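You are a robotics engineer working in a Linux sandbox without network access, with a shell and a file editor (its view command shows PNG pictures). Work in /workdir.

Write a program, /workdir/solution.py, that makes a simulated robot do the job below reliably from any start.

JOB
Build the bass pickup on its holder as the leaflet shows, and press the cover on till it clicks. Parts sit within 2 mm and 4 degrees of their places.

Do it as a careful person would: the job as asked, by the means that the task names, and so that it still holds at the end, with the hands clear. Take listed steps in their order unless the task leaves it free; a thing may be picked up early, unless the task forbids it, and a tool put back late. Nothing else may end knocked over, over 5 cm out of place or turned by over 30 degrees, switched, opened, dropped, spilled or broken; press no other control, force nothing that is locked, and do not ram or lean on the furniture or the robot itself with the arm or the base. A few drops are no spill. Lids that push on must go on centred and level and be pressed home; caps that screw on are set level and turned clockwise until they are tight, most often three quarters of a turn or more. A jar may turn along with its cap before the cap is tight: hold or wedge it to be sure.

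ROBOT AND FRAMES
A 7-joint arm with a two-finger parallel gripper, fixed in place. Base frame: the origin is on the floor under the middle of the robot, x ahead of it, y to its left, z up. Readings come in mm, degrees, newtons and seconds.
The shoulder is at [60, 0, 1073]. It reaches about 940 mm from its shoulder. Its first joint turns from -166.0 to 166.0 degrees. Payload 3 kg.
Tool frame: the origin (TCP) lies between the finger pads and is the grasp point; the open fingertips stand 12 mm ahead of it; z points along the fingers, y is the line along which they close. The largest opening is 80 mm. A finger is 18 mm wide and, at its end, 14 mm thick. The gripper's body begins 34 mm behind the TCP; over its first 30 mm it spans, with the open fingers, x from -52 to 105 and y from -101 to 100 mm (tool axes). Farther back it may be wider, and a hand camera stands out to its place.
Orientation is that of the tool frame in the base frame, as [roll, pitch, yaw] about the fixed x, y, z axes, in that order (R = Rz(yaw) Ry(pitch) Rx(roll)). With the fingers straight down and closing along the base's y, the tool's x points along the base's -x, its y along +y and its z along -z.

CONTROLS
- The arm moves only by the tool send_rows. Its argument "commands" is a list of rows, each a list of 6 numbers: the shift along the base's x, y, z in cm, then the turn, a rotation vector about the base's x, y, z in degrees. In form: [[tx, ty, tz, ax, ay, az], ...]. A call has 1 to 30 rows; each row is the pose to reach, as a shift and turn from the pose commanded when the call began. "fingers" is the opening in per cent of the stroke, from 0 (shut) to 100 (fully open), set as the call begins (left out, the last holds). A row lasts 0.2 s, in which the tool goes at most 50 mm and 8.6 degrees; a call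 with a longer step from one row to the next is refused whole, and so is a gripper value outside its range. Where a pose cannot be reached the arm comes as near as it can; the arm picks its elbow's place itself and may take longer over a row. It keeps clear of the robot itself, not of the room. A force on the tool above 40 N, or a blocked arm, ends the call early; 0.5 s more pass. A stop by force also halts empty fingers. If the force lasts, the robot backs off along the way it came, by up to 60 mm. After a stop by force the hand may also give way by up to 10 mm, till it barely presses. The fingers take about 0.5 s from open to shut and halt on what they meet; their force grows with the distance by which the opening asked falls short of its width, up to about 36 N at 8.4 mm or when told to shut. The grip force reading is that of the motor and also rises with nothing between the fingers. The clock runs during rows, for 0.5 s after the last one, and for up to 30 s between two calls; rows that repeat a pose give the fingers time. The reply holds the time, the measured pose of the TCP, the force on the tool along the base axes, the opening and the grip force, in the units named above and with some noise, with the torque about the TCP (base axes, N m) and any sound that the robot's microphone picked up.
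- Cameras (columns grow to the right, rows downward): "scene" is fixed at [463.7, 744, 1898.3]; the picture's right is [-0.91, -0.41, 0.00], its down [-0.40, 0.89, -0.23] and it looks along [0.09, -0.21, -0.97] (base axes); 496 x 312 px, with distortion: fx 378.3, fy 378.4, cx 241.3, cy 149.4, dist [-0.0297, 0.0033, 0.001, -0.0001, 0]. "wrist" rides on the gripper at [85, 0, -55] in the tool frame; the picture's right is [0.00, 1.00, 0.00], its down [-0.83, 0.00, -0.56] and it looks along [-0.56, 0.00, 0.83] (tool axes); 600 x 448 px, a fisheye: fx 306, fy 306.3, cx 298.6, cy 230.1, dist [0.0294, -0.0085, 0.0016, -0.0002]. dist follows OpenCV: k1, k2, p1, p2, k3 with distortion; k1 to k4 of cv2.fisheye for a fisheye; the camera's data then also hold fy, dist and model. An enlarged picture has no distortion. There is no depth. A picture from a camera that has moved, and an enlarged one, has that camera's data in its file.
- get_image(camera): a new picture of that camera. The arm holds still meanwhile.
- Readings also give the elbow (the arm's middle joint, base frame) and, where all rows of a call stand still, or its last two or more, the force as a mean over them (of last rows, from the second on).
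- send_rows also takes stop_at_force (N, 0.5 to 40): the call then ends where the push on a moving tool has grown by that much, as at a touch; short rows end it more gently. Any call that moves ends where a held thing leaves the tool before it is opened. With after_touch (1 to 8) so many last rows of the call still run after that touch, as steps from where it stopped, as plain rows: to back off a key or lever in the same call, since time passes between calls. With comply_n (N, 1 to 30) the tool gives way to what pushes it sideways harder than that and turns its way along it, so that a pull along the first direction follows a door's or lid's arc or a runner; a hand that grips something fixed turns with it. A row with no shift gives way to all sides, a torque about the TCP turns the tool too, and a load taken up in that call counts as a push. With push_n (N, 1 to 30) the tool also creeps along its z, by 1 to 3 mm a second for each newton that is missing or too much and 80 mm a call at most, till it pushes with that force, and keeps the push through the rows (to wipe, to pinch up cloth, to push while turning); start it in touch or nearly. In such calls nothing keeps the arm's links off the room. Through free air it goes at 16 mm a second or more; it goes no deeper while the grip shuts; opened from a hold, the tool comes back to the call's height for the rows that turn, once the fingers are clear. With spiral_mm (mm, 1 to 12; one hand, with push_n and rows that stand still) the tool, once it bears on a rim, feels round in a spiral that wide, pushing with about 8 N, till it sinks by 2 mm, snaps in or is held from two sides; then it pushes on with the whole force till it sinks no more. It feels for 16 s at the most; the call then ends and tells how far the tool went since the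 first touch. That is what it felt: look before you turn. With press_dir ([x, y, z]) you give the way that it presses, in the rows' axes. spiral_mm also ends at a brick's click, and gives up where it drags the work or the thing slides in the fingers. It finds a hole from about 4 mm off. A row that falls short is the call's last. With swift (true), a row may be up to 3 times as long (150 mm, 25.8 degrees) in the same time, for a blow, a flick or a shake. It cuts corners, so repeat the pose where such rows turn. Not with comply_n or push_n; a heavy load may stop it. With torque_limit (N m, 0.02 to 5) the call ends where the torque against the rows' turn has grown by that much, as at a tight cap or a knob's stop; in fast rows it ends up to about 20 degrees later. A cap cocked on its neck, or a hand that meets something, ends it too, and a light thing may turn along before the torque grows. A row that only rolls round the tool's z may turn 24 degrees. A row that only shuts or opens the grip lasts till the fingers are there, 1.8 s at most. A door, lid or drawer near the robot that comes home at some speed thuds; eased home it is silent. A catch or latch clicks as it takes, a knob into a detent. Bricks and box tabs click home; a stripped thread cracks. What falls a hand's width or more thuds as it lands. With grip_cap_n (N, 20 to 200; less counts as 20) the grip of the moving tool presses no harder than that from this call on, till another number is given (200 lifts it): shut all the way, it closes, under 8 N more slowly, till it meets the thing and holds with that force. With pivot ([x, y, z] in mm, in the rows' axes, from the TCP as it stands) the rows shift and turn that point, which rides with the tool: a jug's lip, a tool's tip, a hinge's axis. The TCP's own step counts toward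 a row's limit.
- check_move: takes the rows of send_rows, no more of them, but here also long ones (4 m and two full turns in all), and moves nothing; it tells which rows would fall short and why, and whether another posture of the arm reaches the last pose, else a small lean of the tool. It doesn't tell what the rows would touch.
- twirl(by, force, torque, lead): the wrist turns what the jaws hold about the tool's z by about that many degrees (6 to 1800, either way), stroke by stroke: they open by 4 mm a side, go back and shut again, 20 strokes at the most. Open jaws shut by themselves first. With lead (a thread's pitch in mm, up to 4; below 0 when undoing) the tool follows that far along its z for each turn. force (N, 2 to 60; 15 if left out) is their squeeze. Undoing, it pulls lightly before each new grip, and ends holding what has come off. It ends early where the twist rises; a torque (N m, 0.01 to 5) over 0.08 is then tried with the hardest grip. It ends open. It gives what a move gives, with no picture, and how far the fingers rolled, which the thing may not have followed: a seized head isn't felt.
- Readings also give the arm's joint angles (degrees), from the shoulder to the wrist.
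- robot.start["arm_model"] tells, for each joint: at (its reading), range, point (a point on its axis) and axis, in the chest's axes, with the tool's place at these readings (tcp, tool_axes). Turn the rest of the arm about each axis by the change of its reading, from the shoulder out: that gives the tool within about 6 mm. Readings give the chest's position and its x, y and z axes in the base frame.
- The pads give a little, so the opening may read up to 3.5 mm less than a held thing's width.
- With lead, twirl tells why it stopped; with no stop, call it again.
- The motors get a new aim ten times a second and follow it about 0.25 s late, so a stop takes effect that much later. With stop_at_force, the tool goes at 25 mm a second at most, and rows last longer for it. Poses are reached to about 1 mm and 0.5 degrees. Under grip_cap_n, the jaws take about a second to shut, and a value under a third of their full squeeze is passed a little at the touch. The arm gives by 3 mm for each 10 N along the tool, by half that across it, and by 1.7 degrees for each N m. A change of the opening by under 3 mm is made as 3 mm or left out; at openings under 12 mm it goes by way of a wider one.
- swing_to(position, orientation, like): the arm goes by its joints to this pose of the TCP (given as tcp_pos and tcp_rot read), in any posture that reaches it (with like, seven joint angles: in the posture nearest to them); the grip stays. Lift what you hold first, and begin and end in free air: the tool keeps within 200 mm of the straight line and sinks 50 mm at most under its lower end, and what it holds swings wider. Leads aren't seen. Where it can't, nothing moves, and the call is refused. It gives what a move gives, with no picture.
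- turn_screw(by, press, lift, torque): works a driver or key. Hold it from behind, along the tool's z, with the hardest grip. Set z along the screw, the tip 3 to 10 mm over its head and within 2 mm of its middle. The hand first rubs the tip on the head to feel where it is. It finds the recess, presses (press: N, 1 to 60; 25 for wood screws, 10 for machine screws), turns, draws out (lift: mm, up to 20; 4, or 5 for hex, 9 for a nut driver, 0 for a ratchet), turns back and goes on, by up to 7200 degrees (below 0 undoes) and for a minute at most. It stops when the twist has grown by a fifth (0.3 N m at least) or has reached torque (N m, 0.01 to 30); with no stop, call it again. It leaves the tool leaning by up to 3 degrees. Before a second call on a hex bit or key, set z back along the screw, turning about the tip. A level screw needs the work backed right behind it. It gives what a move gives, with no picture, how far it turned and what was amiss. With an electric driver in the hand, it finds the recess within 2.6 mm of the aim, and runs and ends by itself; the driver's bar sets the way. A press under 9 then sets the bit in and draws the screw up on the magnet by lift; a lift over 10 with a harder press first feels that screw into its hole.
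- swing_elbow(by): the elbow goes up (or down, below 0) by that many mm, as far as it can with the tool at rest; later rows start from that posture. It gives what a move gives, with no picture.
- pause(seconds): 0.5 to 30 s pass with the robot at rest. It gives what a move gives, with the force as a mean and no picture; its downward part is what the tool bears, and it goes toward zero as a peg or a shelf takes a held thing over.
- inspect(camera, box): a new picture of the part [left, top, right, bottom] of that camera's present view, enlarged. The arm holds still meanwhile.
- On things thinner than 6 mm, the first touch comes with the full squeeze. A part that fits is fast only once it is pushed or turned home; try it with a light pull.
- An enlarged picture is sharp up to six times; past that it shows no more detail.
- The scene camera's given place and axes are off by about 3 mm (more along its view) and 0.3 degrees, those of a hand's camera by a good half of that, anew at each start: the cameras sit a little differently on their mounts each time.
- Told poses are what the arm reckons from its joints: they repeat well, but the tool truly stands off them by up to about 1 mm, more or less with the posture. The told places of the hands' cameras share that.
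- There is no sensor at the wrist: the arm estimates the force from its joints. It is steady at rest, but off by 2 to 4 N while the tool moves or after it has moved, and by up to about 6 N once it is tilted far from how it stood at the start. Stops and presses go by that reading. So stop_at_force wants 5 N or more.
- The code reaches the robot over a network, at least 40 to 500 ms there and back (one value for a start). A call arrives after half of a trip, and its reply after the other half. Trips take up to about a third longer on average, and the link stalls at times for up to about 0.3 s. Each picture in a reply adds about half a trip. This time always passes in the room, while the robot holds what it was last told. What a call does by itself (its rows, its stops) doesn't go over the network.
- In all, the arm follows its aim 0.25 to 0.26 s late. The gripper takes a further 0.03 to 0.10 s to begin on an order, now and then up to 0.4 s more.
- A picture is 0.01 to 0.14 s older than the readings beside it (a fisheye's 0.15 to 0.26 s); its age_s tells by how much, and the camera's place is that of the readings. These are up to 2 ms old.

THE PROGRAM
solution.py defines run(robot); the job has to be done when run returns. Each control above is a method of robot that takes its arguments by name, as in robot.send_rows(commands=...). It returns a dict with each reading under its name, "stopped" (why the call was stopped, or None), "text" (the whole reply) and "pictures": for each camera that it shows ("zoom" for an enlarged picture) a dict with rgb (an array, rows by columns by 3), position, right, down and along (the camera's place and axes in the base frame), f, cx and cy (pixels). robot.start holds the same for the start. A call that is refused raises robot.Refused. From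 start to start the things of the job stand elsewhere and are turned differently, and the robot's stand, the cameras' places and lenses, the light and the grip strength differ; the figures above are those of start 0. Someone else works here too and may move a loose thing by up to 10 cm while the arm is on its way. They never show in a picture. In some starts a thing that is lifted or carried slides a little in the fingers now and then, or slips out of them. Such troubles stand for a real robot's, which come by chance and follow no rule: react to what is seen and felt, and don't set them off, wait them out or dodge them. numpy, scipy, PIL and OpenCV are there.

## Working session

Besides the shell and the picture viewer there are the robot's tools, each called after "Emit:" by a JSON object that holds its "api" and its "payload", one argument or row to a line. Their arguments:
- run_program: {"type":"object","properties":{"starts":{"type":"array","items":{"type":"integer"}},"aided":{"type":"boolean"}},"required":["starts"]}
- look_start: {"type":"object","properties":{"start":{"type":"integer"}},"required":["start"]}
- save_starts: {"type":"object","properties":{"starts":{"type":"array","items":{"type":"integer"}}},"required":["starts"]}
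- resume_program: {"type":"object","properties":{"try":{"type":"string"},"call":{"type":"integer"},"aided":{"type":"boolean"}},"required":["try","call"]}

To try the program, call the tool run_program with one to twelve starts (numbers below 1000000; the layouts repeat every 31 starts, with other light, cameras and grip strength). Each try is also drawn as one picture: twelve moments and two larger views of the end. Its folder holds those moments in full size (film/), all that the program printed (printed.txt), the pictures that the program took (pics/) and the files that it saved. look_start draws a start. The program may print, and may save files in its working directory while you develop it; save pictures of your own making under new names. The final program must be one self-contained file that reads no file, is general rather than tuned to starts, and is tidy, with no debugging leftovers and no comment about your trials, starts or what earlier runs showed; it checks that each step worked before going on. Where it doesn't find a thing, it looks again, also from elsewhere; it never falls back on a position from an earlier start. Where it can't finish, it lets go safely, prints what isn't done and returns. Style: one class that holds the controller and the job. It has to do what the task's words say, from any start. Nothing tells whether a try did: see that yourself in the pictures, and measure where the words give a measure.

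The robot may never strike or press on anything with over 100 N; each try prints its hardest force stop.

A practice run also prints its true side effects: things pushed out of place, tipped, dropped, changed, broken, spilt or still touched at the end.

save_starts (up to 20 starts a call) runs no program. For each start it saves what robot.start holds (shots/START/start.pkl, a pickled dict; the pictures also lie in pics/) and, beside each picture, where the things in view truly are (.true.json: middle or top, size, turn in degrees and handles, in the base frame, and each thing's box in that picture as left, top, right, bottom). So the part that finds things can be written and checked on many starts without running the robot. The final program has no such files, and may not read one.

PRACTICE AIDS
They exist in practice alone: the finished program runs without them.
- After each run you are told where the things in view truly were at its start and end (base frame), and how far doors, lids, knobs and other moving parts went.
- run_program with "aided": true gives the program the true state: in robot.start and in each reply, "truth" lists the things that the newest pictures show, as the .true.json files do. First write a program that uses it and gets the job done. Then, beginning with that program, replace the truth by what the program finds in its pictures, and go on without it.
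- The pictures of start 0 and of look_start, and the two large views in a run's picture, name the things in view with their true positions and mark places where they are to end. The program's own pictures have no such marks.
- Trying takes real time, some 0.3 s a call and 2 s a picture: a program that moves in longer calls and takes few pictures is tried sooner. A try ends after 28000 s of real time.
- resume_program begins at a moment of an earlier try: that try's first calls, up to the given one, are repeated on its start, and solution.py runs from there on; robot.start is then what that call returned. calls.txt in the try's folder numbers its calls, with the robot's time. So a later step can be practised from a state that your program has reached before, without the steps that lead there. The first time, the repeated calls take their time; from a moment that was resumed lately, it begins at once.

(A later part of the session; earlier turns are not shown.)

```bash
cd /workdir; sed -n 1,380p src/f_job.py
```

```text
# ---------------------------------------------------------------- the job

ORDER = [PLATE, MAGNET, COIL, POLE, POLE, POLE, POLE, COVER]
HOVER = 55
SEEN = 0.33
PATIENCE = 14
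VIEWPOINTS = [(0, 0), (-110, 0), (110, 0), (0, 90), (0, -90)]
PULLS = [pose(turn=UP * angle)[:3, 0] * length for angle in range(0, 360, 24) for length in (30, 60, 95, 130)]


class PickupBuilder:
    """Drives the arm and builds the pickup.

    InterruptedError stands for a mishap that another try can mend, RuntimeError for one that ends the job.
    """

    def __init__(self, robot):
        self.robot, self.arm = robot, arm_model(robot.start)
        self.held = self.bare = self.mishap = None
        self.clicked = self.shaken = False
        self.note(robot.start)
        self.aim = self.tool
        self.lens = robot.start["pictures"]["wrist"]
        self.camera = inv(self.tool) @ camera_pose(self.lens)
        self.fixtures, self.built, self.loose, self.decoys = [], [], [], []
        self.viewpoints = cycle(VIEWPOINTS)

    # -------------------------------------------------------- moving

    def note(self, reply, aim=None, touching=False):
        """Takes in the readings after a call, and checks that the arm arrived and still holds its part."""
        self.tool = pose(reply["tcp_pos"], Rotation.from_euler("xyz", reply["tcp_rot"], True).as_rotvec(True))
        self.joints, self.opening, self.reply = np.array(reply["joint angles"]), reply["grip_width"], reply
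        if aim is not None:
            self.aim = self.tool if reply["stopped"] else aim
        if self.held and self.opening < max(0.5, self.held.pick.way.width - 4.5):
            self.held, self.shaken = None, True
            raise InterruptedError("the part slipped out of the fingers")
        if aim is not None and reply["stopped"] and not touching:
            self.shaken = True
            raise InterruptedError(f"the arm was stopped: {reply['stopped']}")

    def send(self, steps, opening=None, **options):
        """Runs rows, given in mm and degrees from the present aim."""
        steps = np.array(steps, float)
        if opening is not None:
            options["fingers"] = float(np.clip(opening / 0.8, 0, 100))
        try:
            reply = self.robot.send_rows(commands=(steps / (10, 10, 10, 1, 1, 1)).tolist(), **options)
        except self.robot.Refused as refusal:
            raise InterruptedError(f"a move was refused: {refusal}") from refusal
        self.note(reply, nudged(self.aim, steps[-1]), "stop_at_force" in options)

    def move(self, goal, pace=16, rest=0, **options):
        step = step_between(self.aim, goal)
        count = int(np.clip(np.ceil(max(norm(step[:3]) / pace, norm(step[3:]) / 6)), 1, 30 - rest))
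        self.send(np.outer(np.minimum(np.arange(1, count + rest + 1) / count, 1), step), **options)

    def feel(self, goal, force=7, pace=2):
        """Moves slowly till the tool meets something. Returns how far over the goal it ended."""
        self.move(goal, pace, stop_at_force=force)
        return self.tool[2, 3] - goal[2, 3]

    def line_up(self, goal):
        """Brings the held part's ends over those of the goal pose.

        Small steps are lost to the joints' friction, so each correction starts with a lift.
        """
        ends = np.outer(SIDES, AHEAD * self.held.shape.size[0])
        self.move(goal @ inv(self.held.in_hand), rest=3)
        for _ in range(6):
            miss = apply(goal, ends) - apply(self.tool @ self.held.in_hand, ends)
            if norm(miss[:, :2], axis=1).max() < 0.3:
                break
            step = 0.6 * step_between(self.tool, goal @ inv(self.held.in_hand))
            self.send([step + (0, 0, 3, 0, 0, 0)] + [step] * 4)

    def set_fingers(self, opening):
        if abs(opening - self.opening) > 1:
            self.send(np.zeros((2, 6)), opening)

    def swing(self, posture, T=None):
        """Goes by the joints to the posture. The elbow swivels less than asked, so it asks for more."""
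        T = tool_poses(self.arm, posture)[0] if T is None else T
        turn = Rotation.from_matrix(T[:3, :3]).as_euler("xyz", degrees=True)
        like = follow(self.arm, [posture * (1, 1, 1.055, 1, 1, 1, 1)], [T], keep_swivel=True)[0][0]
        like = like if abs(like - posture).max() < 12 else posture
        try:
            reply = self.robot.swing_to(position=T[:3, 3].tolist(), orientation=turn.tolist(), like=like.tolist())
        except self.robot.Refused:
            if abs(posture - self.joints).max() < 20:
                self.move(T, rest=1)
            else:
                self.swing((self.joints + posture) / 2)
                self.swing(posture, T)
        else:
            self.note(reply, T)

    def things(self, but=None):
        return [other for other in self.fixtures + self.built + self.loose if other is not but]

    def arm_room(self, postures):
        return arm_gap(self.arm, postures, self.things())

    def bodies_at(self, T):
        carried = [thing(self.held.shape, T @ self.held.in_hand)] if self.held else []
        return hand(T, self.opening) + carried

    def route(self, goal):
        """Postures by which the arm swings to the goal posture without touching anything."""
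        ends, others = np.array([self.joints, goal]), self.things()
        shifts = [(0, 25), (0, 60), (0, 120), (60, 120), (0, 220), (120, 220), (200, 350)]
        between = np.repeat(np.linspace(*ends, 5), len(shifts), 0)
        lifted = [pose(unit((self.arm.points[0] - T[:3, 3]) * (1, 1, 0)) * back + UP * rise) @ T
                  for T, (back, rise) in zip(tool_poses(self.arm, between), cycle(shifts))]
        vias, reached = follow(self.arm, between, lifted, keep_swivel=True)
        nodes = np.vstack([ends, vias[reached]])
        arm_rooms = self.arm_room(ends) - 2
        hand_rooms = np.array([room_for(self.bodies_at(T), others) - 1 for T in tool_poses(self.arm, ends)])

        def is_clear(a, b):
            """Room may be as scarce as at the route's ends only near them."""
            postures = np.linspace(nodes[a], nodes[b], int(abs(nodes[a] - nodes[b]) @ (4, 4, 2, 3, 2, 2, 1) / 10) + 3)
            away = np.maximum(abs(postures[:, None] - ends).sum(2) - 15, 0)
            arm_needs, hand_needs = (arm_rooms + 0.2 * away).min(1), (hand_rooms + 0.1 * away).min(1)
            return (self.arm_room(postures) > np.minimum(arm_needs, 14)).all() and all(
                room_for(self.bodies_at(T), others) > min(need, 8)
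                for T, need in zip(tool_poses(self.arm, postures), hand_needs))

        queue, done = [(0, [0])], set()
        while queue:
            cost, path = heappop(queue)
            if path[-1] in done or len(path) > 1 and not is_clear(*path[-2:]):
                continue
            if path[-1] == 1:
                return nodes[path[1:]]
            done.add(path[-1])
            for k, node in enumerate(nodes):
                left = norm(node - nodes[path[-1]]) + norm(node - goal) - norm(nodes[path[-1]] - goal)
                heappush(queue, (cost + left + 15, path + [k]))
        raise InterruptedError("there is no clear way for the arm")

    def travel(self, posture, T):
        for via in self.route(posture)[:-1]:
            self.swing(via)
        self.swing(posture, T)

    def travel_beside(self, posture, T):
        """Swings to one side of the tool pose, from where the hand does not hide what lies below."""
        goals = [T @ pose(LEFT * 28 * side) for side in (*SIDES, 0)]
        postures, reached = follow(self.arm, [posture] * 3, goals, keep_swivel=True)
        rooms = np.minimum(self.arm_room(postures), 30)
        rooms += [30 * (room_for(self.bodies_at(goal), self.things()) > 5) for goal in goals]
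        best = np.where(reached, rooms - (0, 0, 12), -np.inf).argmax() if reached.any() else 2
        self.travel(postures[best], goals[best])

    def reach(self, goals, rise):
        """For each tool pose, the best posture for coming down on it from rise above, and its cost."""
        goals, swivels = np.repeat(goals, len(SWIVELS), 0), np.tile(SWIVELS, len(goals))
        above, usable = postures_for(self.arm, raised(goals, rise), swivels)
        room = self.arm_room(above)
        usable &= room > 3
        if rise and usable.any():
            below, reached = follow(self.arm, above[usable], goals[usable])
            room[usable] = np.minimum(room[usable], self.arm_room(below)) - 1e3 * ~reached
        costs = 25 / np.clip(room + 3, 1, 50) + 0.004 * abs(swivels) + 0.002 * abs(above - self.joints).sum(1)
        costs = np.where(usable & (room > 3), costs, np.inf).reshape(-1, len(SWIVELS))
        return above.reshape(len(costs), -1, 7)[np.arange(len(costs)), costs.argmin(1)], costs.min(1)

    def reachable(self, options, rise):
        """The options whose tool pose the arm can take, each with its posture, the cheapest first."""
        postures, costs = self.reach(np.array([option.tool for option in options]), rise) if options else ([], [])
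        for option, posture, cost in zip(options, postures, costs):
            option.posture, option.cost = posture, option.cost + cost
        return sorted((option for option in options if option.cost < np.inf), key=lambda option: option.cost)

    # -------------------------------------------------------- seeing

    def zoom(self, box):
        self.note(self.robot.pause(seconds=0.5))
        picture = self.robot.inspect(camera="wrist", box=[int(v) for v in box])["pictures"]["zoom"]
        return make_view(picture["rgb"], self.tool @ self.camera, picture["f"], (picture["cx"], picture["cy"]),
                         hand(self.tool, self.opening)[:2] + self.fixtures[2:])

    def look(self, points, margin=6):
        """An enlarged wrist picture that holds the points."""
        local = apply(inv(self.tool @ self.camera), points)
        angles = np.arctan2(norm(local[:, :2], axis=1), local[:, 2])[:, None]
        radii = self.lens["f"] * angles * (1 + self.lens["dist"][0] * angles ** 2)
        pixels = (self.lens["cx"], self.lens["cy"]) + radii * unit(local[:, :2])
        size = np.array(self.lens["rgb"].shape[1::-1])
        low, high = np.clip([pixels.min(0), pixels.max(0)], 0, size)
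        half = np.clip((high - low).max() / 2 + margin, 50, 170)
        centre = np.clip((low + high) / 2, half, size - half)
        return self.zoom([*(centre - half), *(centre + half)])

    def look_at(self, *things, margin=12):
        return self.look(np.vstack([points_of(one) for one in things]), margin)

    def calibrate(self):
        """Finds how the wrist camera truly sits, from where it sees the open finger pads."""
        pads, views = pads_shape(self.opening), []
        for side in SIDES:
            views.append(self.look(apply(self.tool, np.array([[0, side * (self.opening / 2 + 4), 3]]))))
            views[-1].covers = []
        ray = unit(self.camera[:3, 3])
        starts = [self.tool @ pose(np.cross(ray, LEFT) * a + LEFT * b + ray * c)
                  for a, b, c in product((-2, 0, 2), (-2.5, 0, 2.5), (-2, 2))]
        T, score = max((fit(pads, T, views, (3, 2, 1.5, 1, 0.6), (3, 3, 3, 0.2, 0.2, 0.2), expected=self.tool)
                        for T in starts), key=lambda result: result[1])
        if score > 0.45:
            self.camera = inv(T) @ self.tool @ self.camera
        return score > 0.45

    def outlooks(self, eye, headings):
        """Tool poses that put the camera at eye or nearer to the robot, with the fingers out of its view down."""
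        inward = unit((self.arm.points[0] - eye) * (1, 1, 0))
        for retreat, rise in ((0, 0), (50, 0), (100, 30), (150, 80), (220, 150)):
            tools = [pose(eye + inward * retreat + UP * rise, UP * angle) @ DOWN @ pose(turn=LEFT * 20)
                     @ pose(-self.camera[:3, 3]) for angle in headings]
            yield from self.reachable([Record(tool=T, cost=0) for T in tools
                                       if room_for(self.bodies_at(T), self.things()) > 10], 0)

    def overlook(self, eye, headings):
        if (outlook := next(self.outlooks(eye, headings), None)) is None:
            raise InterruptedError("the camera cannot be brought over the bench")
        self.travel(outlook.posture, outlook.tool)

    def share_seen(self, T, part):
        """How much of the part's outline the camera would see with the open hand at T."""
        view = Record(rgb=self.lens["rgb"], T=T @ self.camera, f=self.lens["f"], covers=hand(T, 80)[:2],
                      centre=np.array([self.lens["cx"], self.lens["cy"]]))
        places, _, facing = outline(part.shape, part.T, view, self.things(but=part))
        return len(places) / facing

    def stereo_pairs(self, part, pick):
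        """Pairs of (posture, tool pose) side by side over the part, first over the grasp if there is one."""
        outlooks = chain([Record(tool=raised(pick.tool, HOVER), posture=pick.posture)] if pick else [],
                         self.outlooks(middle(part.shape, part.T) + UP * 170, range(0, 360, 20)))
        for outlook in outlooks:
            tools = [outlook.tool @ pose(LEFT * 26 * side) for side in SIDES]
            postures, reached = follow(self.arm, [outlook.posture] * 2, tools, keep_swivel=True)
            rooms = [room_for(hand(T, 80), self.things()) for T in tools]
            if reached.all() and min(*self.arm_room(postures), *rooms) > 7:
                yield list(zip(postures, tools))

    def behold(self, part, pick=None):
        """Takes two views of the part, from the first pair of places that shows it well, else from the best."""
        pair = max(islice(self.stereo_pairs(part, pick), 20), default=None,
                   key=lambda pair: min(0.6, *(self.share_seen(T, part) for _, T in pair)))
        if pair is None:
            raise InterruptedError(f"the camera cannot be brought over the {part.shape.name}")
        self.set_fingers(80)
        views = []
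        for posture, T in pair:
            self.travel(posture, T)
            views.append(self.look_at(part, margin=35))
        return views

    def find_fixtures(self):
        picture = self.robot.start["pictures"]["scene"]
        scene = make_view(picture["rgb"], camera_pose(picture), picture["f"], (picture["cx"], picture["cy"]))
        eye, along = scene.T[:3, 3], scene.T[:3, 2]
        centre = eye + along * (BENCH - eye[2]) / along[2]
        self.move(raised(self.aim, max(0, BENCH + 410 - self.aim[2, 3])), pace=40, opening=80)
        calibrated = False
        for shift in ((0, 0), (-150, 0), (0, 150), (0, -150), (150, 0)):
            self.overlook(centre + (*shift, 490), range(0, 360, 15))
            calibrated = calibrated or self.calibrate()
            view = self.zoom((110, 0, 490, 330))
            bird = bird_view([view], pose((*view.T[:2, 3], BENCH)), 450, 450, 1.4)
            found = [propose(form, pose(), bird, 2.5, range(0, 360, 3), 1)[0] for form in (HOLDER, BOARD)]
            holder, board = (thing(form, fit(form, T, [view], (6, 4, 3, 2), (8, 8, 0.5, 0.1, 0.1, 3))[0])
                             for form, (T, _) in zip((HOLDER, BOARD), found))
            shifts = np.array([pose((x, y, 0)) @ LEAN for x in range(-168, 169, 8) for y in range(100, 240, 5)])
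            poses = np.concatenate([holder.T @ pose(turn=UP * (side + turn)) @ shifts
                                    for side in (0, 180) for turn in range(-10, 11, 2)])
            scores = match(LEAFLET, poses, view, 3) + match(LEAFLET, poses, scene, 2)
            if calibrated and found[0][1] > 0.38 and found[1][1] > 0.3 and scores.max() > 0.45:
                self.fixtures = [holder, board, thing(LEAFLET, fit_leaflet(poses[scores.argmax()], view)[0])]
                return
        raise RuntimeError("the holder, the parts board and the leaflet were not all found")

    def work_area(self):
        """A frame on the bench amid the parts, with its x along the bench, away from the parts board."""
        holder, board = self.fixtures[0].T, self.fixtures[1].T
        turn = heading(holder[:3, 0]) + 180 * (apply(inv(holder), board[:3, 3])[0] > 0)
        return pose((*holder[:2, 3], BENCH), UP * turn) @ pose(AHEAD * 30)

    def survey(self):
        """Finds the loose parts and the bare bench anew, from the next viewpoint."""
        area = self.work_area()
        headings = [heading(area[:3, 0]) + side * 90 + k for side in SIDES for k in (-15, 0, 15)]
        self.set_fingers(80)
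        self.overlook(apply(area, np.r_[next(self.viewpoints), 450]), headings)
        views = [self.look(apply(area, np.array([(x + s * half, t * 150, 0) for s in SIDES for t in SIDES])), 0)
                 for x, half in ((0, 330), (-190, 120), (0, 120), (190, 120))]
        bird = bird_view(views, area, 330, 180, 0.5)
        for fixture in self.fixtures[bool(self.built):2]:
            fixture.T = fit(fixture.shape, fixture.T, [bird], (4, 2, 1.2), (4, 4, 0.3, 0.1, 0.1, 2))[0]
        self.follow_leaflet(views[0])
        self.loose = find_parts(bird, ORDER[len(self.built):], self.fixtures + self.built, self.decoys)
        self.bare = Record(view=bird, mask=bare_bench(bird, self.loose))

    def follow_leaflet(self, view):
        """Keeps track of the leaflet, which stands loose."""
        leaflet, view = self.fixtures[2], Record(**{**vars(view), "covers": view.covers[:2]})
        poses = np.array([nudged(leaflet.T, (x, y, 0, 0, 0, turn))
                          for x, y, turn in product(range(-60, 61, 6), range(-60, 61, 6), range(-16, 17, 2))])
        starts = leaflet.T, poses[match(LEAFLET, poses, view, 3).argmax()]
        T, score = max((fit_leaflet(T, view) for T in starts), key=lambda result: result[1])
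        leaflet.T = T if score > 0.3 else leaflet.T

    def is_bare(self, body):
        """Whether the last survey saw plain bench under the body."""
        points = points_of(body) * (1, 1, 0) + UP * BENCH
        pixels = project(self.bare.view, points[None])
        return inside(self.bare.view, pixels, 30).all() and sample(self.bare.mask, pixels).min() > 0.5

    def locate(self, part, views, rough=False):
        """Fits a resting part to the views, and checks that it is there."""
        result = fit_resting(part, views, self.things(but=part), rough)
        sunk = lowest(thing(part.shape, result.T)) < BENCH - 4
        if sunk or result.score < (KINDS[part.shape.name].sure if rough else SEEN):
            self.decoys.append(middle(part.shape, part.T))
            self.loose = [other for other in self.loose if other is not part]
            raise InterruptedError(f"the {part.shape.name} is not where it was")
        part.T, part.eye = result.T, views[-1].T[:3, 3]

    def sight(self, base, seat, earlier=()):
        """Looks at the held part and its seat, and fits both the part and its base. Returns the view."""
        part = self.held
        view = self.look_at(self.bodies_at(self.tool)[-1], thing(part.shape, base.T @ seat), margin=25)
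        held = fit_held(part, self.tool, view)
        if held.score > SEEN:
            part.in_hand = inv(self.tool) @ held.T
        view.covers.append(self.bodies_at(self.tool)[-1])
        above = [other for other in self.built if other.T[2, 3] > base.T[2, 3] - 1 and other is not base]
        below = best_fit(base.shape, [base.T], [*earlier, view], (1.5, 1.5, 1, 0.3, 0.3, 1), above)
        if below.score > SEEN:
            base.T = below.T
        return view

    # -------------------------------------------------------- planning

    def base_of(self, part):
        return next(other for other in self.fixtures + self.built if other.shape is KINDS[part.shape.name].base)

    def seats(self, part):
        """The free places for the part, both ways round."""
        places = [self.base_of(part).T @ pose(seat) for seat in KINDS[part.shape.name].seats]
        taken = [other.T for other in self.built if other.shape is part.shape]
        return [T @ turn for T in places for turn in spins(180)
                if all(norm((T - other)[:2, 3]) > 9 for other in taken)]

    def picks(self, part, others, firm):
        """The grasps that the hand and the arm can take, the best first."""
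        kind, options = KINDS[part.shape.name], []
        lying = spun(part.T, self.fixtures[0].T[:3, 0]) if part.shape is POLE else part.T
        for turn, way in product(kind.alike, kind.grips):
            T = lying @ turn
            frame = T @ way.frame
            if tilt(frame) > 45 or firm > way.firm or part.shape is POLE and abs(frame[2, 1]) > 0.15:
                continue
            for offset, pitch in product(way.offsets, PITCHES):
                grasp = grasp_pose(way, offset, pitch)
                cost = 0.03 * (abs(offset) + abs(pitch - kind.pitch)) + 0.02 * tilt(frame)
                options.append(Record(T=T, grasp=grasp, way=way, tool=T @ grasp, cost=cost, opening=None))
        options = self.reachable(options, HOVER - 15)
        queue = [(pick.cost, k) for k, pick in enumerate(options)]
        while queue:
            pick = options[(k := heappop(queue)[1])]
            if pick.opening:
                yield pick
                continue
            for stroke in (10, 5):
                room = room_for(hand(raised(pick.tool, 2.5), pick.way.width + stroke, stroke), others)
                if room > (2 if stroke == 10 else 0.5):
                    pick.opening = pick.way.width + stroke
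                    pick.cost += 3 / min(room, 3) - stroke / 10
```

```bash
cd /workdir; sed -n 380,720p src/f_job.py
```

```text
                    pick.cost += 3 / min(room, 3) - stroke / 10
                    heappush(queue, (pick.cost, k))
                    break

    def placings(self, part, pick, targets, rise):
        """The targets (pose, cost) at which the grasp can let go of the part, the best first."""
        others = self.things(but=part)
        places = self.reachable([Record(T=T, tool=T @ pick.grasp, cost=cost) for T, cost in targets], rise)
        for place in places:
            place.room = room_for(hand(raised(place.tool, 2), pick.way.width + 6, 6), others)
            if place.room > 0.5:
                place.cost += 2 / min(place.room, 2) + 0.002 * abs(place.posture - pick.posture).sum()
                yield place

    def best_seat(self, part, pick):
        kind = KINDS[part.shape.name]
        targets = [(raised(T, kind.drop), 0) for T in self.seats(part) if pick.way.firm]
        return min(self.placings(part, pick, targets, kind.entry + 20 - kind.drop),
                   key=lambda place: place.cost, default=None)

    def best_spot(self, part, pick):
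        """A free spot on the bench to set the part down on, from where it can be taken well."""
        T = set_down_pose(part.shape, pick)[1]
        area, others, targets = self.work_area() @ pose(UP * -BENCH), self.things(but=part), []
        for x, y, turn in product(range(-100, 181, 28), range(-100, 101, 25), range(0, 360, 40)):
            body = thing(part.shape, area @ pose((x, y, 0), UP * turn) @ T)
            if self.is_bare(body) and (room := gap(body, others, 30)) > 8:
                targets.append((body.T, 0.005 * self.range_of(body.T) - 0.1 * room))
        places = (place for place in self.placings(part, pick, targets, HOVER - 15) if place.room > 2)
        for place in islice(places, 40):
            place.rests = grounded(part.shape, squared(place.T), middle(part.shape, place.T))
            if self.grasp_cost(part, place.rests) < 4:
                return place
        return None

    def range_of(self, T):
        return norm(T[:2, 3] - self.arm.points[0, :2])

    def grasp_cost(self, part, T):
        """How hard it would be to grasp the part at T: firmly if it is upright, else so as to right it."""
        upright = lean_of(T) < 45
        picks = self.picks(thing(part.shape, T), self.things(but=part), firm=upright)
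        return next((pick.cost for pick in picks if upright or set_down_pose(part.shape, pick)[0] < 100), 12)

    def plan_seating(self, part):
        """A grasp with which the part can be taken and seated, or None."""
        plans = []
        for pick in islice(self.picks(part, self.things(but=part), firm=True), 60):
            if place := self.best_seat(part, pick):
                plans.append((pick.cost + place.cost, len(plans), pick))
            if len(plans) == 4:
                break
        return min(plans)[2] if plans else None

    def plan_moving(self, part):
        """A grasp with which the part can be set down upright on a free spot, or None."""
        picks = sorted(islice(self.picks(part, self.things(but=part), firm=False), 100),
                       key=lambda pick: pick.cost + 0.1 * set_down_pose(part.shape, pick)[0])
        return next((pick for pick in picks[:3] + picks[3::12] if self.best_spot(part, pick)), None)

    def plan(self, part):
        return part.shape is ORDER[len(self.built)] and self.plan_seating(part) or self.plan_moving(part)

    def pinches(self, part):
        """Ways to pinch the part where it lies, even near an end or askew, the best first.

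        A part that is pinched askew may turn till it is square with the pads.
        """
        frame = pose((*middle(part.shape, part.T)[:2], BENCH), UP * heading(part.T[:3, 0]))
        points, options = apply(inv(frame), points_of(part)), []
        length, width = points[:, :2].max(0)
        for share, skew in product((0, -0.4, 0.4, -0.72, 0.72), (0, -15, 15, -30, 30, -42, 42)):
            top = points[abs(points[:, 0] - share * length) < 6, 2].max()
            spot = frame @ pose(AHEAD * share * length)
            squared_up = spot @ pose(turn=UP * skew) @ inv(spot) @ part.T
            opening = min(80, 2 * width / np.cos(np.radians(skew)) + 0.55 * abs(skew) + 12)
            for turn, pitch in product((0, 180), (0, 20, 35, 47, 55, 62, 69)):
                way = grip(2 * width, (0,), max(top - 10, 1), top, pose(turn=UP * (skew + turn)))
                options.append(Record(tool=spot @ grasp_pose(way, 0, pitch), T=squared_up, opening=opening,
                                      cost=0.02 * pitch + 0.04 * abs(skew) + abs(share)))
        return (pinch for pinch in self.reachable(options, 20)
                if room_for(hand(pinch.tool, pinch.opening), self.things()) > 0.9)

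    def plan_drag(self, part):
        """A pinch and a pull that bring the part within the hand's reach, or nearer to it."""
        others, pinches, drags = self.things(but=part), list(islice(self.pinches(part), 30)), []
        for pull in PULLS if pinches else ():
            if self.slides(part, part.T, pull) and (pinch := self.pinch_for(part, pull, pinches)):
                body = thing(part.shape, pose(pull) @ pinch.T)
                cost = 0.3 * pinch.cost + 0.02 * self.range_of(body.T) - 0.05 * gap(body, others, 30)
                drags.append(Record(pinch=pinch, pull=pull, T=body.T, cost=cost))
        drags = sorted(drags, key=lambda drag: drag.cost)[:16]
        return min(drags, key=lambda drag: drag.cost + self.grasp_cost(part, drag.T), default=None)

    def slides(self, part, T, pull):
        """Whether the part could slide from T by the pull, and come to lie on bare bench."""
        others = self.things(but=part)
        least = min(6, gap(thing(part.shape, raised(part.T, 2)), others) - 1)
        path = [thing(part.shape, pose(pull * share + UP * 2) @ T) for share in np.linspace(0, 1, 11)]
        return self.is_bare(path[-1]) and all(gap(body, others) > least for body in path)

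    def pinch_for(self, part, pull, pinches):
        """The first of the pinches from which arm and hand can make the pull, or None."""
        paths = np.array([[pose(pull * share) @ pinch.tool for share in np.linspace(0.2, 1, 5)] for pinch in pinches])
        starts = np.repeat([pinch.posture for pinch in pinches], 5, 0)
        postures, reached = follow(self.arm, starts, np.concatenate(paths))
        clear = (reached & (self.arm_room(postures) > 4)).reshape(-1, 5).all(1)
        others = self.things(but=part)
        return next((pinch for pinch, path, usable in zip(pinches, paths, clear)
                     if usable and all(room_for(hand(T, pinch.opening), others) > 0.9 for T in path)
                     and self.slides(part, pinch.T, pull)), None)

    def blocker_of(self, part):
        """The loose part that lies on this one or keeps the fingers from it, or None."""
        neighbours = [other for other in self.loose if other is not part]
        if pick := next(self.picks(part, self.fixtures + self.built, firm=False), None):
            bodies = hand(pick.tool, pick.opening, 10)
            return min((other for other in neighbours if gap(other, bodies) < 3),
                       key=lambda other: gap(other, bodies), default=None)
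        return None

    # -------------------------------------------------------- handling

    def examine(self, part):
        """Looks at the part from close by. Returns the last view and a grasp, or None for the grasp."""
        views = self.behold(part, self.plan(part))
        self.locate(part, views, rough=True)
        return views[-1], self.plan(part)

    def clasp(self, part, T, widths):
        """Lowers the open fingers round the part, shuts them and checks that they stop between the widths."""
        if self.feel(T) > 2.5:
            raise InterruptedError(f"something keeps the fingers from the {part.shape.name}")
        opening = self.opening
        self.send(np.zeros((1, 6)), opening=0)
        if not widths[0] < self.opening < widths[1]:
            self.set_fingers(opening)
            raise InterruptedError(f"the fingers missed the {part.shape.name}")

    def take(self, part, pick, view):
        """Grips the part and lifts it."""
        part.T, part.pick = pick.T, pick
        self.travel(pick.posture, raised(pick.tool, HOVER - 15))
        self.move(raised(pick.tool, 24), rest=3, opening=pick.opening)
        self.feel(raised(pick.tool, 2), pace=3)
        self.locate(part, [view, self.look_at(part)])
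        self.clasp(part, part.T @ pick.grasp, (max(0.5, pick.way.width - 4), pick.way.width + 1.5))
        offset = step_between(inv(pick.grasp), inv(self.tool) @ part.T)
        part.in_hand = nudged(inv(pick.grasp), offset * (1, 0, 1, 0, 1, 0))
        self.held, self.loose = part, [other for other in self.loose if other is not part]
        self.move(raised(self.aim, 8), pace=4)
        self.move(raised(self.aim, HOVER - 8))

    def let_go(self):
        """Opens the fingers a little, lifts them clear and opens them wide."""
        part, self.held = self.held, None
        part.T = self.tool @ part.in_hand
        self.set_fingers(part.pick.way.width + 6)
        self.move(raised(self.aim, 24), pace=8)
        self.move(raised(self.aim, 16), opening=80, rest=1)

    def put_down(self):
        """Sets the held part down on a free spot of the bench."""
        part = self.held
        if (place := self.best_spot(part, part.pick)) is None:
            raise RuntimeError(f"there is no free spot for the {part.shape.name}")
        self.travel(place.posture, raised(place.tool, HOVER - 15))
        held = fit_held(part, self.tool, self.look_at(self.bodies_at(self.tool)[-1]))
        part.in_hand = inv(self.tool) @ held.T if held.score > SEEN else part.in_hand
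        goal = place.T @ inv(part.in_hand)
        self.move(raised(goal, 10))
        self.feel(raised(goal, -1), force=6)
        self.let_go()
        part.T = place.rests
        self.loose.append(part)

    def drag(self, part, pinch, pull):
        """Pinches the part and slides it over the bench."""
        self.travel(pinch.posture, raised(pinch.tool, 20))
        self.set_fingers(pinch.opening)
        self.clasp(part, pinch.tool, (1, pinch.opening - 3))
        self.feel(pose(pull + UP) @ self.aim, force=18, pace=5)
        self.set_fingers(pinch.opening)
        self.move(raised(self.aim, 25), pace=6)
        self.viewpoints = cycle(VIEWPOINTS)
        self.survey()

    def seat(self, place):
        """Carries the held part to its seat, sets it in and checks that it sits there."""
        part, kind, base = self.held, KINDS[self.held.shape.name], self.base_of(self.held)
        seat = inv(base.T) @ raised(place.T, -kind.drop)
        self.travel_beside(place.posture, raised(place.tool, kind.entry + 20 - kind.drop))
        side_view = self.sight(base, seat)
        self.move(raised(base.T @ seat, kind.entry + 16) @ inv(part.in_hand))
        for shift in ((0, 0), (0, 0), (0.9, 0), (-0.9, 0), (0, 0.8), (0, -0.8)):
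            self.move(raised(base.T @ seat, kind.entry + 4) @ inv(part.in_hand), pace=8)
            self.sight(base, seat, [side_view])
            self.line_up(raised(base.T @ seat @ pose((*shift, 0)), kind.entry + 1.5))
            if self.feel(raised(self.aim, kind.drop - kind.entry - 2.5), force=8, pace=1.5) < 2.6 + kind.proud:
                break
            self.move(raised(self.aim, kind.entry / 2), pace=4)
        else:
            self.shaken = True
            self.move(raised(self.aim, 30), pace=8)
            self.put_down()
            raise InterruptedError(f"the {part.shape.name} does not go into its seat")
        self.let_go()
        part.T = base.T @ seat
        (self.built if self.sits(part, [self.look_at(part, margin=25)]) else self.loose).append(part)

    def sits(self, part, views):
        """Whether the views show the part in the seat where it is supposed to be. Notes where it is."""
        kind, seat = KINDS[part.shape.name], part.T
        result = fit_resting(part, views, [other for other in self.built if other is not part])
        ends = np.outer(SIDES, AHEAD * part.shape.size[0]) + UP * part.shape.size[2] / 2
        miss = apply(result.T, ends) - apply(seat, ends)
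        good = norm(miss[:, :2], axis=1).max() < 2 and miss[:, 2].max() < 1.8 + kind.proud and tilt(result.T) < 5
        if result.score > SEEN and not (good and part.shape is POLE):
            part.T = result.T
        return good and result.score > SEEN

    def review(self):
        """After a knock, counts the uppermost parts as loose again, till one is seen to sit in its place."""
        while self.shaken and self.built and not self.sits(self.built[-1], self.behold(self.built[-1])):
            self.loose.append(self.built.pop())
        self.shaken = False

    def press_cover(self):
        """Presses on the cover's long edges, beside the pole pieces, harder each time till it clicks."""
        back = raised(self.built[-1].T, COVER.size[2])
        touches = self.reachable([Record(tool=back @ turn @ tip_pose(pitch), cost=0.02 * pitch)
                                  for turn, pitch in product(spins(180), (0, 10, 20, 30))], 20)
        if not touches:
            raise RuntimeError("the fingers cannot reach the cover")
        touch = touches[0]
        self.set_fingers(13)
        self.travel(touch.posture, raised(touch.tool, 20))
        for force in (32, 35, 38):
            self.move(raised(touch.tool, 4))
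            self.feel(raised(touch.tool, -20), force, pace=1)
            self.clicked = bool(re.search("heard:.*(snap|click)", self.reply["text"]))
            if self.clicked:
                return
        self.move(raised(touch.tool, 25), pace=8)
        self.loose.append(self.built.pop())
        print("Trying again: the cover did not click.")

    def advance(self):
        """Seats the next part, or first makes that possible: by moving it, or what is in its way."""
        form = ORDER[len(self.built)]
        if not self.held:
            parts = [part for part in self.loose if part.shape is form]
            if not parts:
                raise InterruptedError(f"the {form.name} was not found")
            part = max(parts, key=lambda part: part.score)
            view, pick = self.examine(part)
            if not pick and (blocker := self.blocker_of(part)):
                part = blocker
                view, pick = self.examine(part)
            if not pick:
                if part.shape is POLE or (drag := self.plan_drag(part)) is None:
                    self.decoys.append(middle(part.shape, part.T))
                    raise InterruptedError(f"the {part.shape.name} cannot be reached")
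                return self.drag(part, drag.pinch, drag.pull)
            self.take(part, pick, view)
        place = self.held.shape is form and self.best_seat(self.held, self.held.pick)
        return self.seat(place) if place else self.put_down()

    def lift(self):
        self.move(raised(self.aim, max(0, BENCH + 95 - self.aim[2, 3])), pace=10)

    def recover(self):
        """Lifts the hand clear and, if it is empty, looks over the bench anew."""
        self.lift()
        if not self.fixtures:
            self.find_fixtures()
        if not self.held:
            self.review()
            self.survey()
        self.mishap = None

    def withdraw(self):
        """Sets down whatever is still held, and takes the open hand clear."""
        with suppress(InterruptedError, RuntimeError):
            if self.held:
                self.put_down()
        with suppress(InterruptedError):
            if self.held:
                self.feel(raised(self.aim, BENCH - lowest(self.bodies_at(self.aim)[-1])), pace=5)
                self.let_go()
        with suppress(InterruptedError):
            self.lift()
            self.set_fingers(80)

    def build(self):
        """Works on till the cover clicks, or till many steps in a row have brought nothing."""
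        best = idle = 0
        while not self.clicked:
            try:
                if self.mishap or self.bare is None:
                    self.recover()
                if len(self.built) < len(ORDER):
                    self.advance()
                else:
                    self.press_cover()
            except InterruptedError as mishap:
                print(f"Trying again: {mishap}.")
                self.mishap = mishap
            idle += 1
            if len(self.built) > best:
                best, idle, self.viewpoints = len(self.built), 0, cycle(VIEWPOINTS)
            if idle == PATIENCE:
                raise RuntimeError(self.mishap or "the next part does not go into its seat")

    def run(self):
        try:
            self.build()
            print("The pickup is built, and its cover has clicked home.")
        except RuntimeError as trouble:
            left = [f"seat the {form.name}" for form in ORDER[len(self.built):]] + ["press the cover home"]
            print(f"Giving up: {trouble}. Not done: {', '.join(left)}.")
        self.withdraw()


def run(robot):
    PickupBuilder(robot).run()
```

```bash
cd /workdir; cat tmp/wrap.py; cat tmp/show.py; cat tmp/t_plan.py; cat tmp/t7.py; cat tmp/t9.py; cat tmp/ed.py
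```

```text
# dev wrapper: loads src/*.py, logs calls and views to log.txt / log.pkl
import sys,glob,pickle,time,os,traceback
def load_program():
    G={'__name__':'prog'}
    src=''.join(open(f).read() for f in sorted(glob.glob('/workdir/src/*.py')))
    open('program.py','w').write(src)
    exec(compile(src,'program.py','exec'),G); return G
def run(robot,hook=None):
    G=load_program(); np=G['np']; G['cv2'].setNumThreads(1); B=G['PickupBuilder']; np.set_printoptions(precision=1,suppress=True,linewidth=200)
    log=[]; views=[]; t0=time.time(); me=[]; out=open('log.txt','w'); depth=[0]; calls=[0]
    def P(T): return f"[{T[0,3]:.1f} {T[1,3]:.1f} {T[2,3]:.1f} h{G['heading'](T[:3,0]):.1f} t{G['tilt'](T):.1f}]"
    def say(*a): print(f"{me[0].reply['time_s']:.0f}" if me else '',*a,flush=True,file=out)
    def loud(*a): say('!!',*a); print(f"{me[0].reply['time_s']:.0f}" if me else '',*[str(x)[:110] for x in a])
    G['print']=loud
    def wrap(name,after=None,before=None):
        if not hasattr(B,name): return
        f=getattr(B,name)
        def g(self,*a,**k):
            me[:]=[self]
            if before: before(self,*a,**k)
            r=f(self,*a,**k)
            if after: after(self,r,*a,**k)
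            return r
        setattr(B,name,g)
    last=[None]; ins=robot.inspect
    def inspect(**k):
        r=ins(**k); last[0]=r.get('truth'); return r
    robot.inspect=inspect
    NAMES={'baseplate':'pickup baseplate','magnet':'bar magnet','coil':'wound coil','pole piece':'pole piece','cover':'pickup cover'}
    def err(form,T,k,R):
        c=[np.array(t['centre']) for t in views[k]['truth'] or [] if t['name']==NAMES.get(form.name) and 'centre' in t]
        if not c: return ''
        m=G['middle'](form,T); return 'E '+str(R@min((m-x for x in c),key=G['norm']))
    def zoomed(s,v,box):
        v.k=len(views); views.append(dict(truth=last[0],rgb=v.rgb,T=v.T,f=v.f,centre=v.centre,tool=s.tool,opening=s.opening,time=s.reply['time_s']))
    wrap('zoom',zoomed)
    def fitter(name,get):
        f=G[name]
        def g(*a,**k):
            c=time.process_time(); depth[0]+=1; r=f(*a,**k); depth[0]-=1
            if depth[0]: return r
            form,start,vs,covers,extra=get(*a,**k); ks=[v.k for v in vs]
            log.append(dict(name=form.name,kind=name,views=ks,T=r.T,score=r.score,start=start,covers=[(c_.shape.name,c_.T) for c_ in list(covers)+vs[-1].covers[3:]],**extra))
            d=G['step_between'](start,r.T); R=me[0].tool[:3,:3]; x=G['unit'](np.cross(R[:,1],[0,0,-1])); R=np.array([x,np.cross([0,0,1],x),[0,0,1]])
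            say(f' fit#{len(log)-1} {name[4:8]} {form.name[:4]} v{ks} {r.score:.2f} {P(r.T)} d',np.r_[R@d[:3],R@d[3:]],err(form,r.T,ks[-1],R)); return r
        G[name]=g
    fitter('best_fit',lambda form,starts,vs,spread,covers=(),*a,**k:(form,starts[0],vs,covers,{}))
    fitter('fit_resting',lambda part,vs,covers=(),rough=False:(part.shape,part.T,vs,covers,dict(rough=rough,eye=part.eye)))
    fitter('fit_held',lambda part,tool,v:(part.shape,tool@part.in_hand,[v],(),dict(in_hand=part.in_hand,tool=tool)))
    wrap('survey',lambda s,r,*a,**k: (say('survey v%d'%(len(views)-4),' '.join(f"{p.shape.name[:4]}{P(p.T)}{p.score:.2f}" for p in s.loose)),state(s,'survey')))
    wrap('find_fixtures',lambda s,r: say('fixtures',[P(p.T) for p in s.fixtures],s.camera[:3,3]))
    def noted(s,reply,aim=None,touching=False):
        if aim is None: return
        calls[0]+=1
        extra=[l for l in reply['text'].splitlines() if any(w in l.lower() for w in ('heard',))]
        if reply['stopped'] or extra: say('  stop' if reply['stopped'] else '  snd',np.array(reply['tcp_pos']),'F',np.array(reply['force']),'w',reply['grip_width'],(reply['stopped'] or '')[11:].split(';')[0][:70],*extra)
    wrap('note',None,noted)
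    wrap('swing',lambda s,r,q,T=None: say('  swing',P(s.aim),q.round().astype(int),'off',(s.joints-q).round()[[0,2]],'room',s.arm_room([q,s.joints]).round()))
    wrap('feel',lambda s,r,goal,*a,**k: say('  feel left %.1f'%r,'F',np.array(s.reply['force'])))
    def lined(s,r,goal): say('  lined',G['step_between'](goal,s.tool@s.held.in_hand).round(2).tolist(),'calls',calls[0]-lined.n)
    wrap('line_up',lined,lambda s,g: setattr(lined,'n',calls[0]))
    def pitch(T): return round(np.degrees(np.arctan2(T[2,0],-T[2,2])))
    states=[]
    def state(s,what):
        rec=lambda L:[(p.shape.name,p.T,getattr(p,'eye',None)) for p in L]
        states.append(dict(what=what,time=s.reply['time_s'],joints=s.joints,fixtures=rec(s.fixtures),built=rec(s.built),loose=rec(s.loose)))
    wrap('plan',lambda s,r,part,*a,**k: (state(s,'plan'),say(f'plan st{len(states)-1}',part.shape.name,r and (P(r.tool),'w',r.way.width,'p',pitch(r.tool),round(float(r.cost),1),r.opening))))
    wrap('take',lambda s,r,part,pick,v: say('TOOK',part.shape.name,'w',s.opening))
    wrap('sits',lambda s,r,part,*a: say('SITS',part.shape.name,r) if r else loud('not seated',part.shape.name))
    wrap('put_down',None,lambda s: loud('put_down',s.held.shape.name))
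    wrap('drag',None,lambda s,part,touch,pull: loud('drag',part.shape.name,pull,'p',pitch(touch.tool),'o',round(touch.opening)))
    def sent(s,r,steps,*a,**k):
        room=s.arm_room(s.joints)[0]
        if room<30 or G['norm'](G['step_between'](s.aim,s.tool)[:3])>3: say('   sent',np.array(steps[-1],float)[:3],'err',G['step_between'](s.aim,s.tool)[:3],'q',s.joints.round().astype(int),'room %.0f'%room,'F',np.array(s.reply['force']))
    wrap('send',sent)
    wrap('advance',None,lambda s: say('-- advance',len(s.built)))
    if hook: hook(G,B,wrap,say,P)
    try: G['run'](robot)
    except Exception: traceback.print_exc(file=out); print(traceback.format_exc()[-300:])
    finally:
        pickle.dump(dict(log=log,views=views,states=states,start={k:v for k,v in robot.start.items()}),open('log.pkl','wb'))
        loud(f'built {len(me[0].built)} real {time.time()-t0:.0f}s cpu {time.process_time():.0f}s views {len(views)}')
# show.py run ncols scale fit... (vN = plain view)
from data import *
FORM={f.name:f for f in (PLATE,MAGNET,COIL,POLE,COVER,HOLDER,BOARD,LEAFLET)}
def loadrun(r):
    d=pickle.load(open(glob.glob(f'/workdir/runs/{r}/log.pkl')[0],'rb'))
    def view(k):
        v=d['views'][k]; V=make_view(v['rgb'],v['T'],v['f'],v['centre'],hand(v['tool'],v['opening'])[:2]); V.tool=v['tool']; V.opening=v['opening']; return V
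    return d,view
def label(im,t): cv2.putText(im,t,(5,20),0,.6,(0,0,255),2); return im
if __name__=='__main__':
    d,view=loadrun(sys.argv[1]); sc=float(sys.argv[3]); ims=[]
    for a in sys.argv[4:]:
        if a[0]=='v': ims.append(label(draw(view(int(a[1:])),[],sc),a)); continue
        im=None
        for n,col in zip(a.split('+'),[(255,0,255),(0,255,0),(255,255,0)]):
            f=d['log'][int(n)]; v=view(f['views'][-1])
            im=draw(v,[(FORM[f['name']],f['T'])],sc,im,col,[thing(FORM[n_],T) for n_,T in f['covers']])
        ims.append(label(im,a))
    montage(ims,int(sys.argv[2]))
def restore(d,k):
    st=d['states'][k]
    class R: Refused=RuntimeError; start=d['start']
    B=PickupBuilder(R); mk=lambda L:[thing(FORM[n],T,eye=e,score=1) for n,T,e in L]
    B.fixtures,B.built,B.loose,B.joints=mk(st['fixtures']),mk(st['built']),mk(st['loose']),st['joints']; B.tool=B.aim=tool_poses(B.arm,B.joints)[0]; return B
def nearest(B,q,bodies):
    c=np.einsum("nkij,kj->nki",link_frames(B.arm,q)[:,B.arm.links,:3],B.arm.centres)[0]
    D=np.array([distance(c,b)-B.arm.radii for b in bodies]); i,k=np.unravel_index(D.argmin(),D.shape)
    return f'{bodies[i].shape.name} ball{k} link{B.arm.links[k]} {D.min():.0f} at {c[k].round()}'
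from data import *
from t_off import Fake,F,Pool
from t_parts import bird
FORM={f.name:f for f in (PLATE,MAGNET,COIL,POLE,COVER)}
def world(s):
    B=PickupBuilder(Fake(s)); B.tall=[thing(LEAFLET,F[s]["leaflet"])]; B.fixtures=[thing(HOLDER,F[s]['holder']),thing(BOARD,F[s]['parts board'])]+B.tall
    B.loose=[thing(FORM[n],T,eye=e,score=1) for n,T,e in pickle.load(open(f'loose{s}.pkl','rb'))]
    b=bird(s)[0]; B.bare=Record(view=b,mask=bare_bench(b,B.loose))
    area=B.work_area(); along=heading(area[:3,0])
    goals=np.array([pose((*area[:2,3],1350),UP*(along+k))@DOWN@pose(turn=LEFT*20)@pose(-B.camera[:3,3]) for k in (90,-90,75,105,-75,-105)]); q,c=B.reach(goals,0); B.joints=q[c.argmin()]
    return B
def route(B,q):
    try: n=len(B.route(q))
    except InterruptedError: n='X'
    B.joints=q; return n
def pitch(pick): return round(np.degrees(np.arctan2(pick.tool[2,0],-pick.tool[2,2])))
def see(B,p,pick):
    ns=[]; B.set_fingers=lambda o:None; B.look_at=lambda *a,**k:None; B.opening=80
    B.travel=lambda q,T: ns.append(route(B,q))
    try: B.behold(p,pick)
    except InterruptedError: return f' |{p.shape.name[:3]} NOVIEW'
    return f' |{p.shape.name[:3]} view{ns}' if 'X' in ns or ns[1]!=1 else ''
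def one(s):
    B=world(s); o=f'{s}'; t=time.process_time()
    for form in ORDER:
        part=[p for p in B.loose if p.shape is form][0]; kind=KINDS[form.name]; T=B.seats(part)[0]
        for k in range(4):
            p=part; pick=B.plan(p); o+=see(B,p,pick)
            if not pick and (bl:=B.blocker_of(p)): p=bl; pick=B.plan(p); o+=f' |{form.name[:3]} blocked by {p.shape.name[:3]}'
            if not pick:
                mv=p.shape is not POLE and B.plan_drag(p)
                if not mv: o+=f' |{form.name[:3]} NONE'; break
                P=mv.pinch; B.opening=80; o+=f' |{form.name[:3]} pull{norm(mv.pull):.0f} p{pitch(P)} o{P.opening:.0f} r{B.arm_room(P.posture)[0]:.0f} c{P.cost:.1f} n{route(B,P.posture)}'; p.T=mv.T; continue
            B.opening=80; n1=route(B,pick.posture); p.pick=pick; B.loose=[x for x in B.loose if x is not p]
            pl=p is part and B.best_seat(p,pick); sp=pl or B.best_spot(p,pick)
            B.held=p; p.in_hand=inv(pick.grasp); B.opening=pick.way.width
            if not sp: o+=' NOSPOT'; B.held=None; break
            n2=route(B,sp.posture); B.held=None
            if not pl or n1 not in(1,2) or n2 not in(1,2) or pick.cost>3.5: o+=f" |{form.name[:3]} {'' if pl else 'move w%g lean%.0f '%(pick.way.width,lean_of(sp.T))}p{pitch(pick)} c{pick.cost:.1f} n{n1}{n2}"
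            if pl: T=raised(pl.T,-kind.drop); break
            p.T=sp.rests; B.loose.append(p)
        B.loose=[x for x in B.loose if x is not part]
        part.T=T; B.built.append(part)
    return o+f' {time.process_time()-t:.0f}s'
if __name__=='__main__':
    for o in Pool(2).imap(one,list(map(int,sys.argv[1:])) or [k for k in range(31) if k!=13]): print(o,flush=True)
from t_plan import *
from show import loadrun,restore
import re
def bare(B,d,view,run,before):
    k=[int(m) for t,m in re.findall(r'(\d+) survey v(\d+)',open(f'../runs/{run}/log.txt').read()) if int(t)<=before][-1]
    b=bird_view([view(k+j) for j in range(4)],B.work_area(),330,180,.5); B.bare=Record(view=b,mask=bare_bench(b,B.loose))
def state(run,k):
    d,view=loadrun(run); B=restore(d,k); bare(B,d,view,run,d['states'][k]['time']+1); B.opening=80; return B
def drag(a):
    run,k,name=a.split(':'); B=state(run,int(k)); p=[p for p in B.loose if p.shape.name==name][0]; t=time.process_time()
    pick=B.plan(p); mv=B.plan_drag(p); P=mv and mv.pinch
    return a,pick and (pick.way.width,pitch(pick),round(pick.cost,1)),mv and f'pull{mv.pull.round()} p{pitch(P)} o{P.opening:.0f} r{B.arm_room(P.posture)[0]:.0f} c{P.cost:.1f} n{route(B,P.posture)} g{B.grasp_cost(p,mv.T):.1f}',round(time.process_time()-t)
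if __name__=='__main__':
    for o in Pool(2).imap(drag,sys.argv[1:]): print(*o,flush=True)
from t7 import *
from show import nearest
import collections
SW=np.arange(-92,93,4.)
def best(B,G,hands,ok_hand):
    G=np.array(G); keep=[i for i in range(len(G)) if ok_hand(i)]
    if not keep: return 'nohand'
    G=G[keep]; goals,sw=np.repeat(G,len(SW),0),np.tile(SW,len(G))
    q,ok=postures_for(B.arm,goals,sw); ok&=abs(sw)<=81
    if not ok.any(): return 'noik'
    room=np.where(ok,B.arm_room(q),-99); i=room.argmax()
    return f'{room[i]:3.0f} s{sw[i]:.0f} {hands[keep[i//len(SW)]]} {nearest(B,q[i],B.things())[:4]}'
def one(s):
    B=state('024_start106',0) if s==13 else world(s); o=''
    p=[x for x in B.loose if x.shape is COVER][0]; fr=pose((*p.T[:2,3],BENCH),UP*heading(p.T[:3,0]))
    rad=heading(p.T[:3,3]-B.arm.points[0]); o+=f'{s} r{B.range_of(p.T):.0f} axis{(heading(p.T[:3,0])-rad+90)%180-90:.0f}'
    for stage in ('empty','full'):
        if stage=='full':
            H=B.fixtures[0].T; B.loose=[p]; B.built=[thing(PLATE,raised(H,22)),thing(COIL,raised(H,30))]+[thing(POLE,H@pose((x,0,30))) for x in POLE_PLACES]
        near=lambda T: T[:2,2]@unit((p.T[:3,3]-B.arm.points[0])[:2])>0.2
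        G,N,O=[],[],[]
        for share,skew,turn,pitch in product((-.8,.8,-.4,.4),(0,-20,20,-42,42),(0,180),(28,36,43,50,57,64)):
            T=fr@pose(AHEAD*share*46)@grasp_pose(grip(30.8,(0,),15,23.4,pose(turn=UP*(skew+turn))),0,pitch)
            if near(T): G.append(T); N.append(f'k{skew},p{pitch}'); O.append(min(80,30.8/np.cos(np.radians(skew))+.55*abs(skew)+12))
        o+=f'\n  {stage} pinch '+best(B,G,N,lambda i:room_for(hand(G[i],O[i]),B.things())>.9)
        for fingers in ((0,),(1,-1)):
            G,N,O=[],[],[]
            for turn in spins(180):
                side=fr@turn
                if B.range_of(side@pose(AHEAD*10))<B.range_of(side): continue
            for t90 in (90,270):
                side=fr@pose(turn=UP*t90)
                if B.range_of(side@pose(AHEAD*10))<B.range_of(side): continue
                for yaw,pitch,f,off in product(range(0,360,12),(20,35,43,50,57,64),fingers,(0,)):
                    op=80 if f else 0
                    st=pose(turn=UP*yaw)@DOWN@pose(turn=AHEAD*3*f)@pose(turn=LEFT*pitch)@pose((8.8,-51*f,-12))
                    P=apply(st,fingers_shape(op).edges[:,:3]); tip=P[(P[:,2]<5)&(norm(P,axis=1)<40)]
                    T=side@pose((15.4+1.5-tip[:,0].min(),off-tip[:,1].mean(),18.4))@st
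                    if near(T): G.append(T); N.append(f'y{yaw},p{pitch}'); O.append(op)
            o+=f' | hook{len(fingers)} '+best(B,G,N,lambda i:room_for(hand(G[i],O[i]),B.things())>.5)
    return o
if __name__=='__main__':
    for o in Pool(2).imap(one,list(map(int,sys.argv[1:]))): print(o,flush=True)
def sub(f,*pairs):
    p='/workdir/src/'+f+'.py'; s=open(p).read()
    for a,b in zip(pairs[::2],pairs[1::2]):
        if isinstance(a,tuple):
            assert s.count(a[0])==1,(f,a[0],s.count(a[0])); i=s.index(a[0]); j=s.index(a[1],i+1); s=s[:i]+b+s[j:]
        else:
            assert s.count(a)==1,(f,a,s.count(a)); s=s.replace(a,b)
    open(p,'w').write(s)
```

Emit:
{"api": "look_start", "payload": {
  "start": 6
}}

```text
time_s: 0.0
tcp_pos: [395.2, 159.4, 1247.8]
tcp_rot: [180.0, 0.0, 179.9]
force: [0.0, 0.0, 0.0]
ft_torque: [0.0, 0.0, 0.0]
grip_width: 80.0
grip_force: 0.1
joint angles: [18.8, -33.1, 4.7, 124.6, 2.6, 88.5, 22.8]
elbow: [-40.9, -27.0, 1383.0]
chest position: [0.0, 0.2, 1073.0]
chest axes: [[1.0, -0.0004, 0.0], [0.0004, 1.0, 0.0], [0.0, 0.0, 1.0]]
pictures: runs/025_start6/pics/000_scene.png, runs/025_start6/pics/000_wrist.png
```

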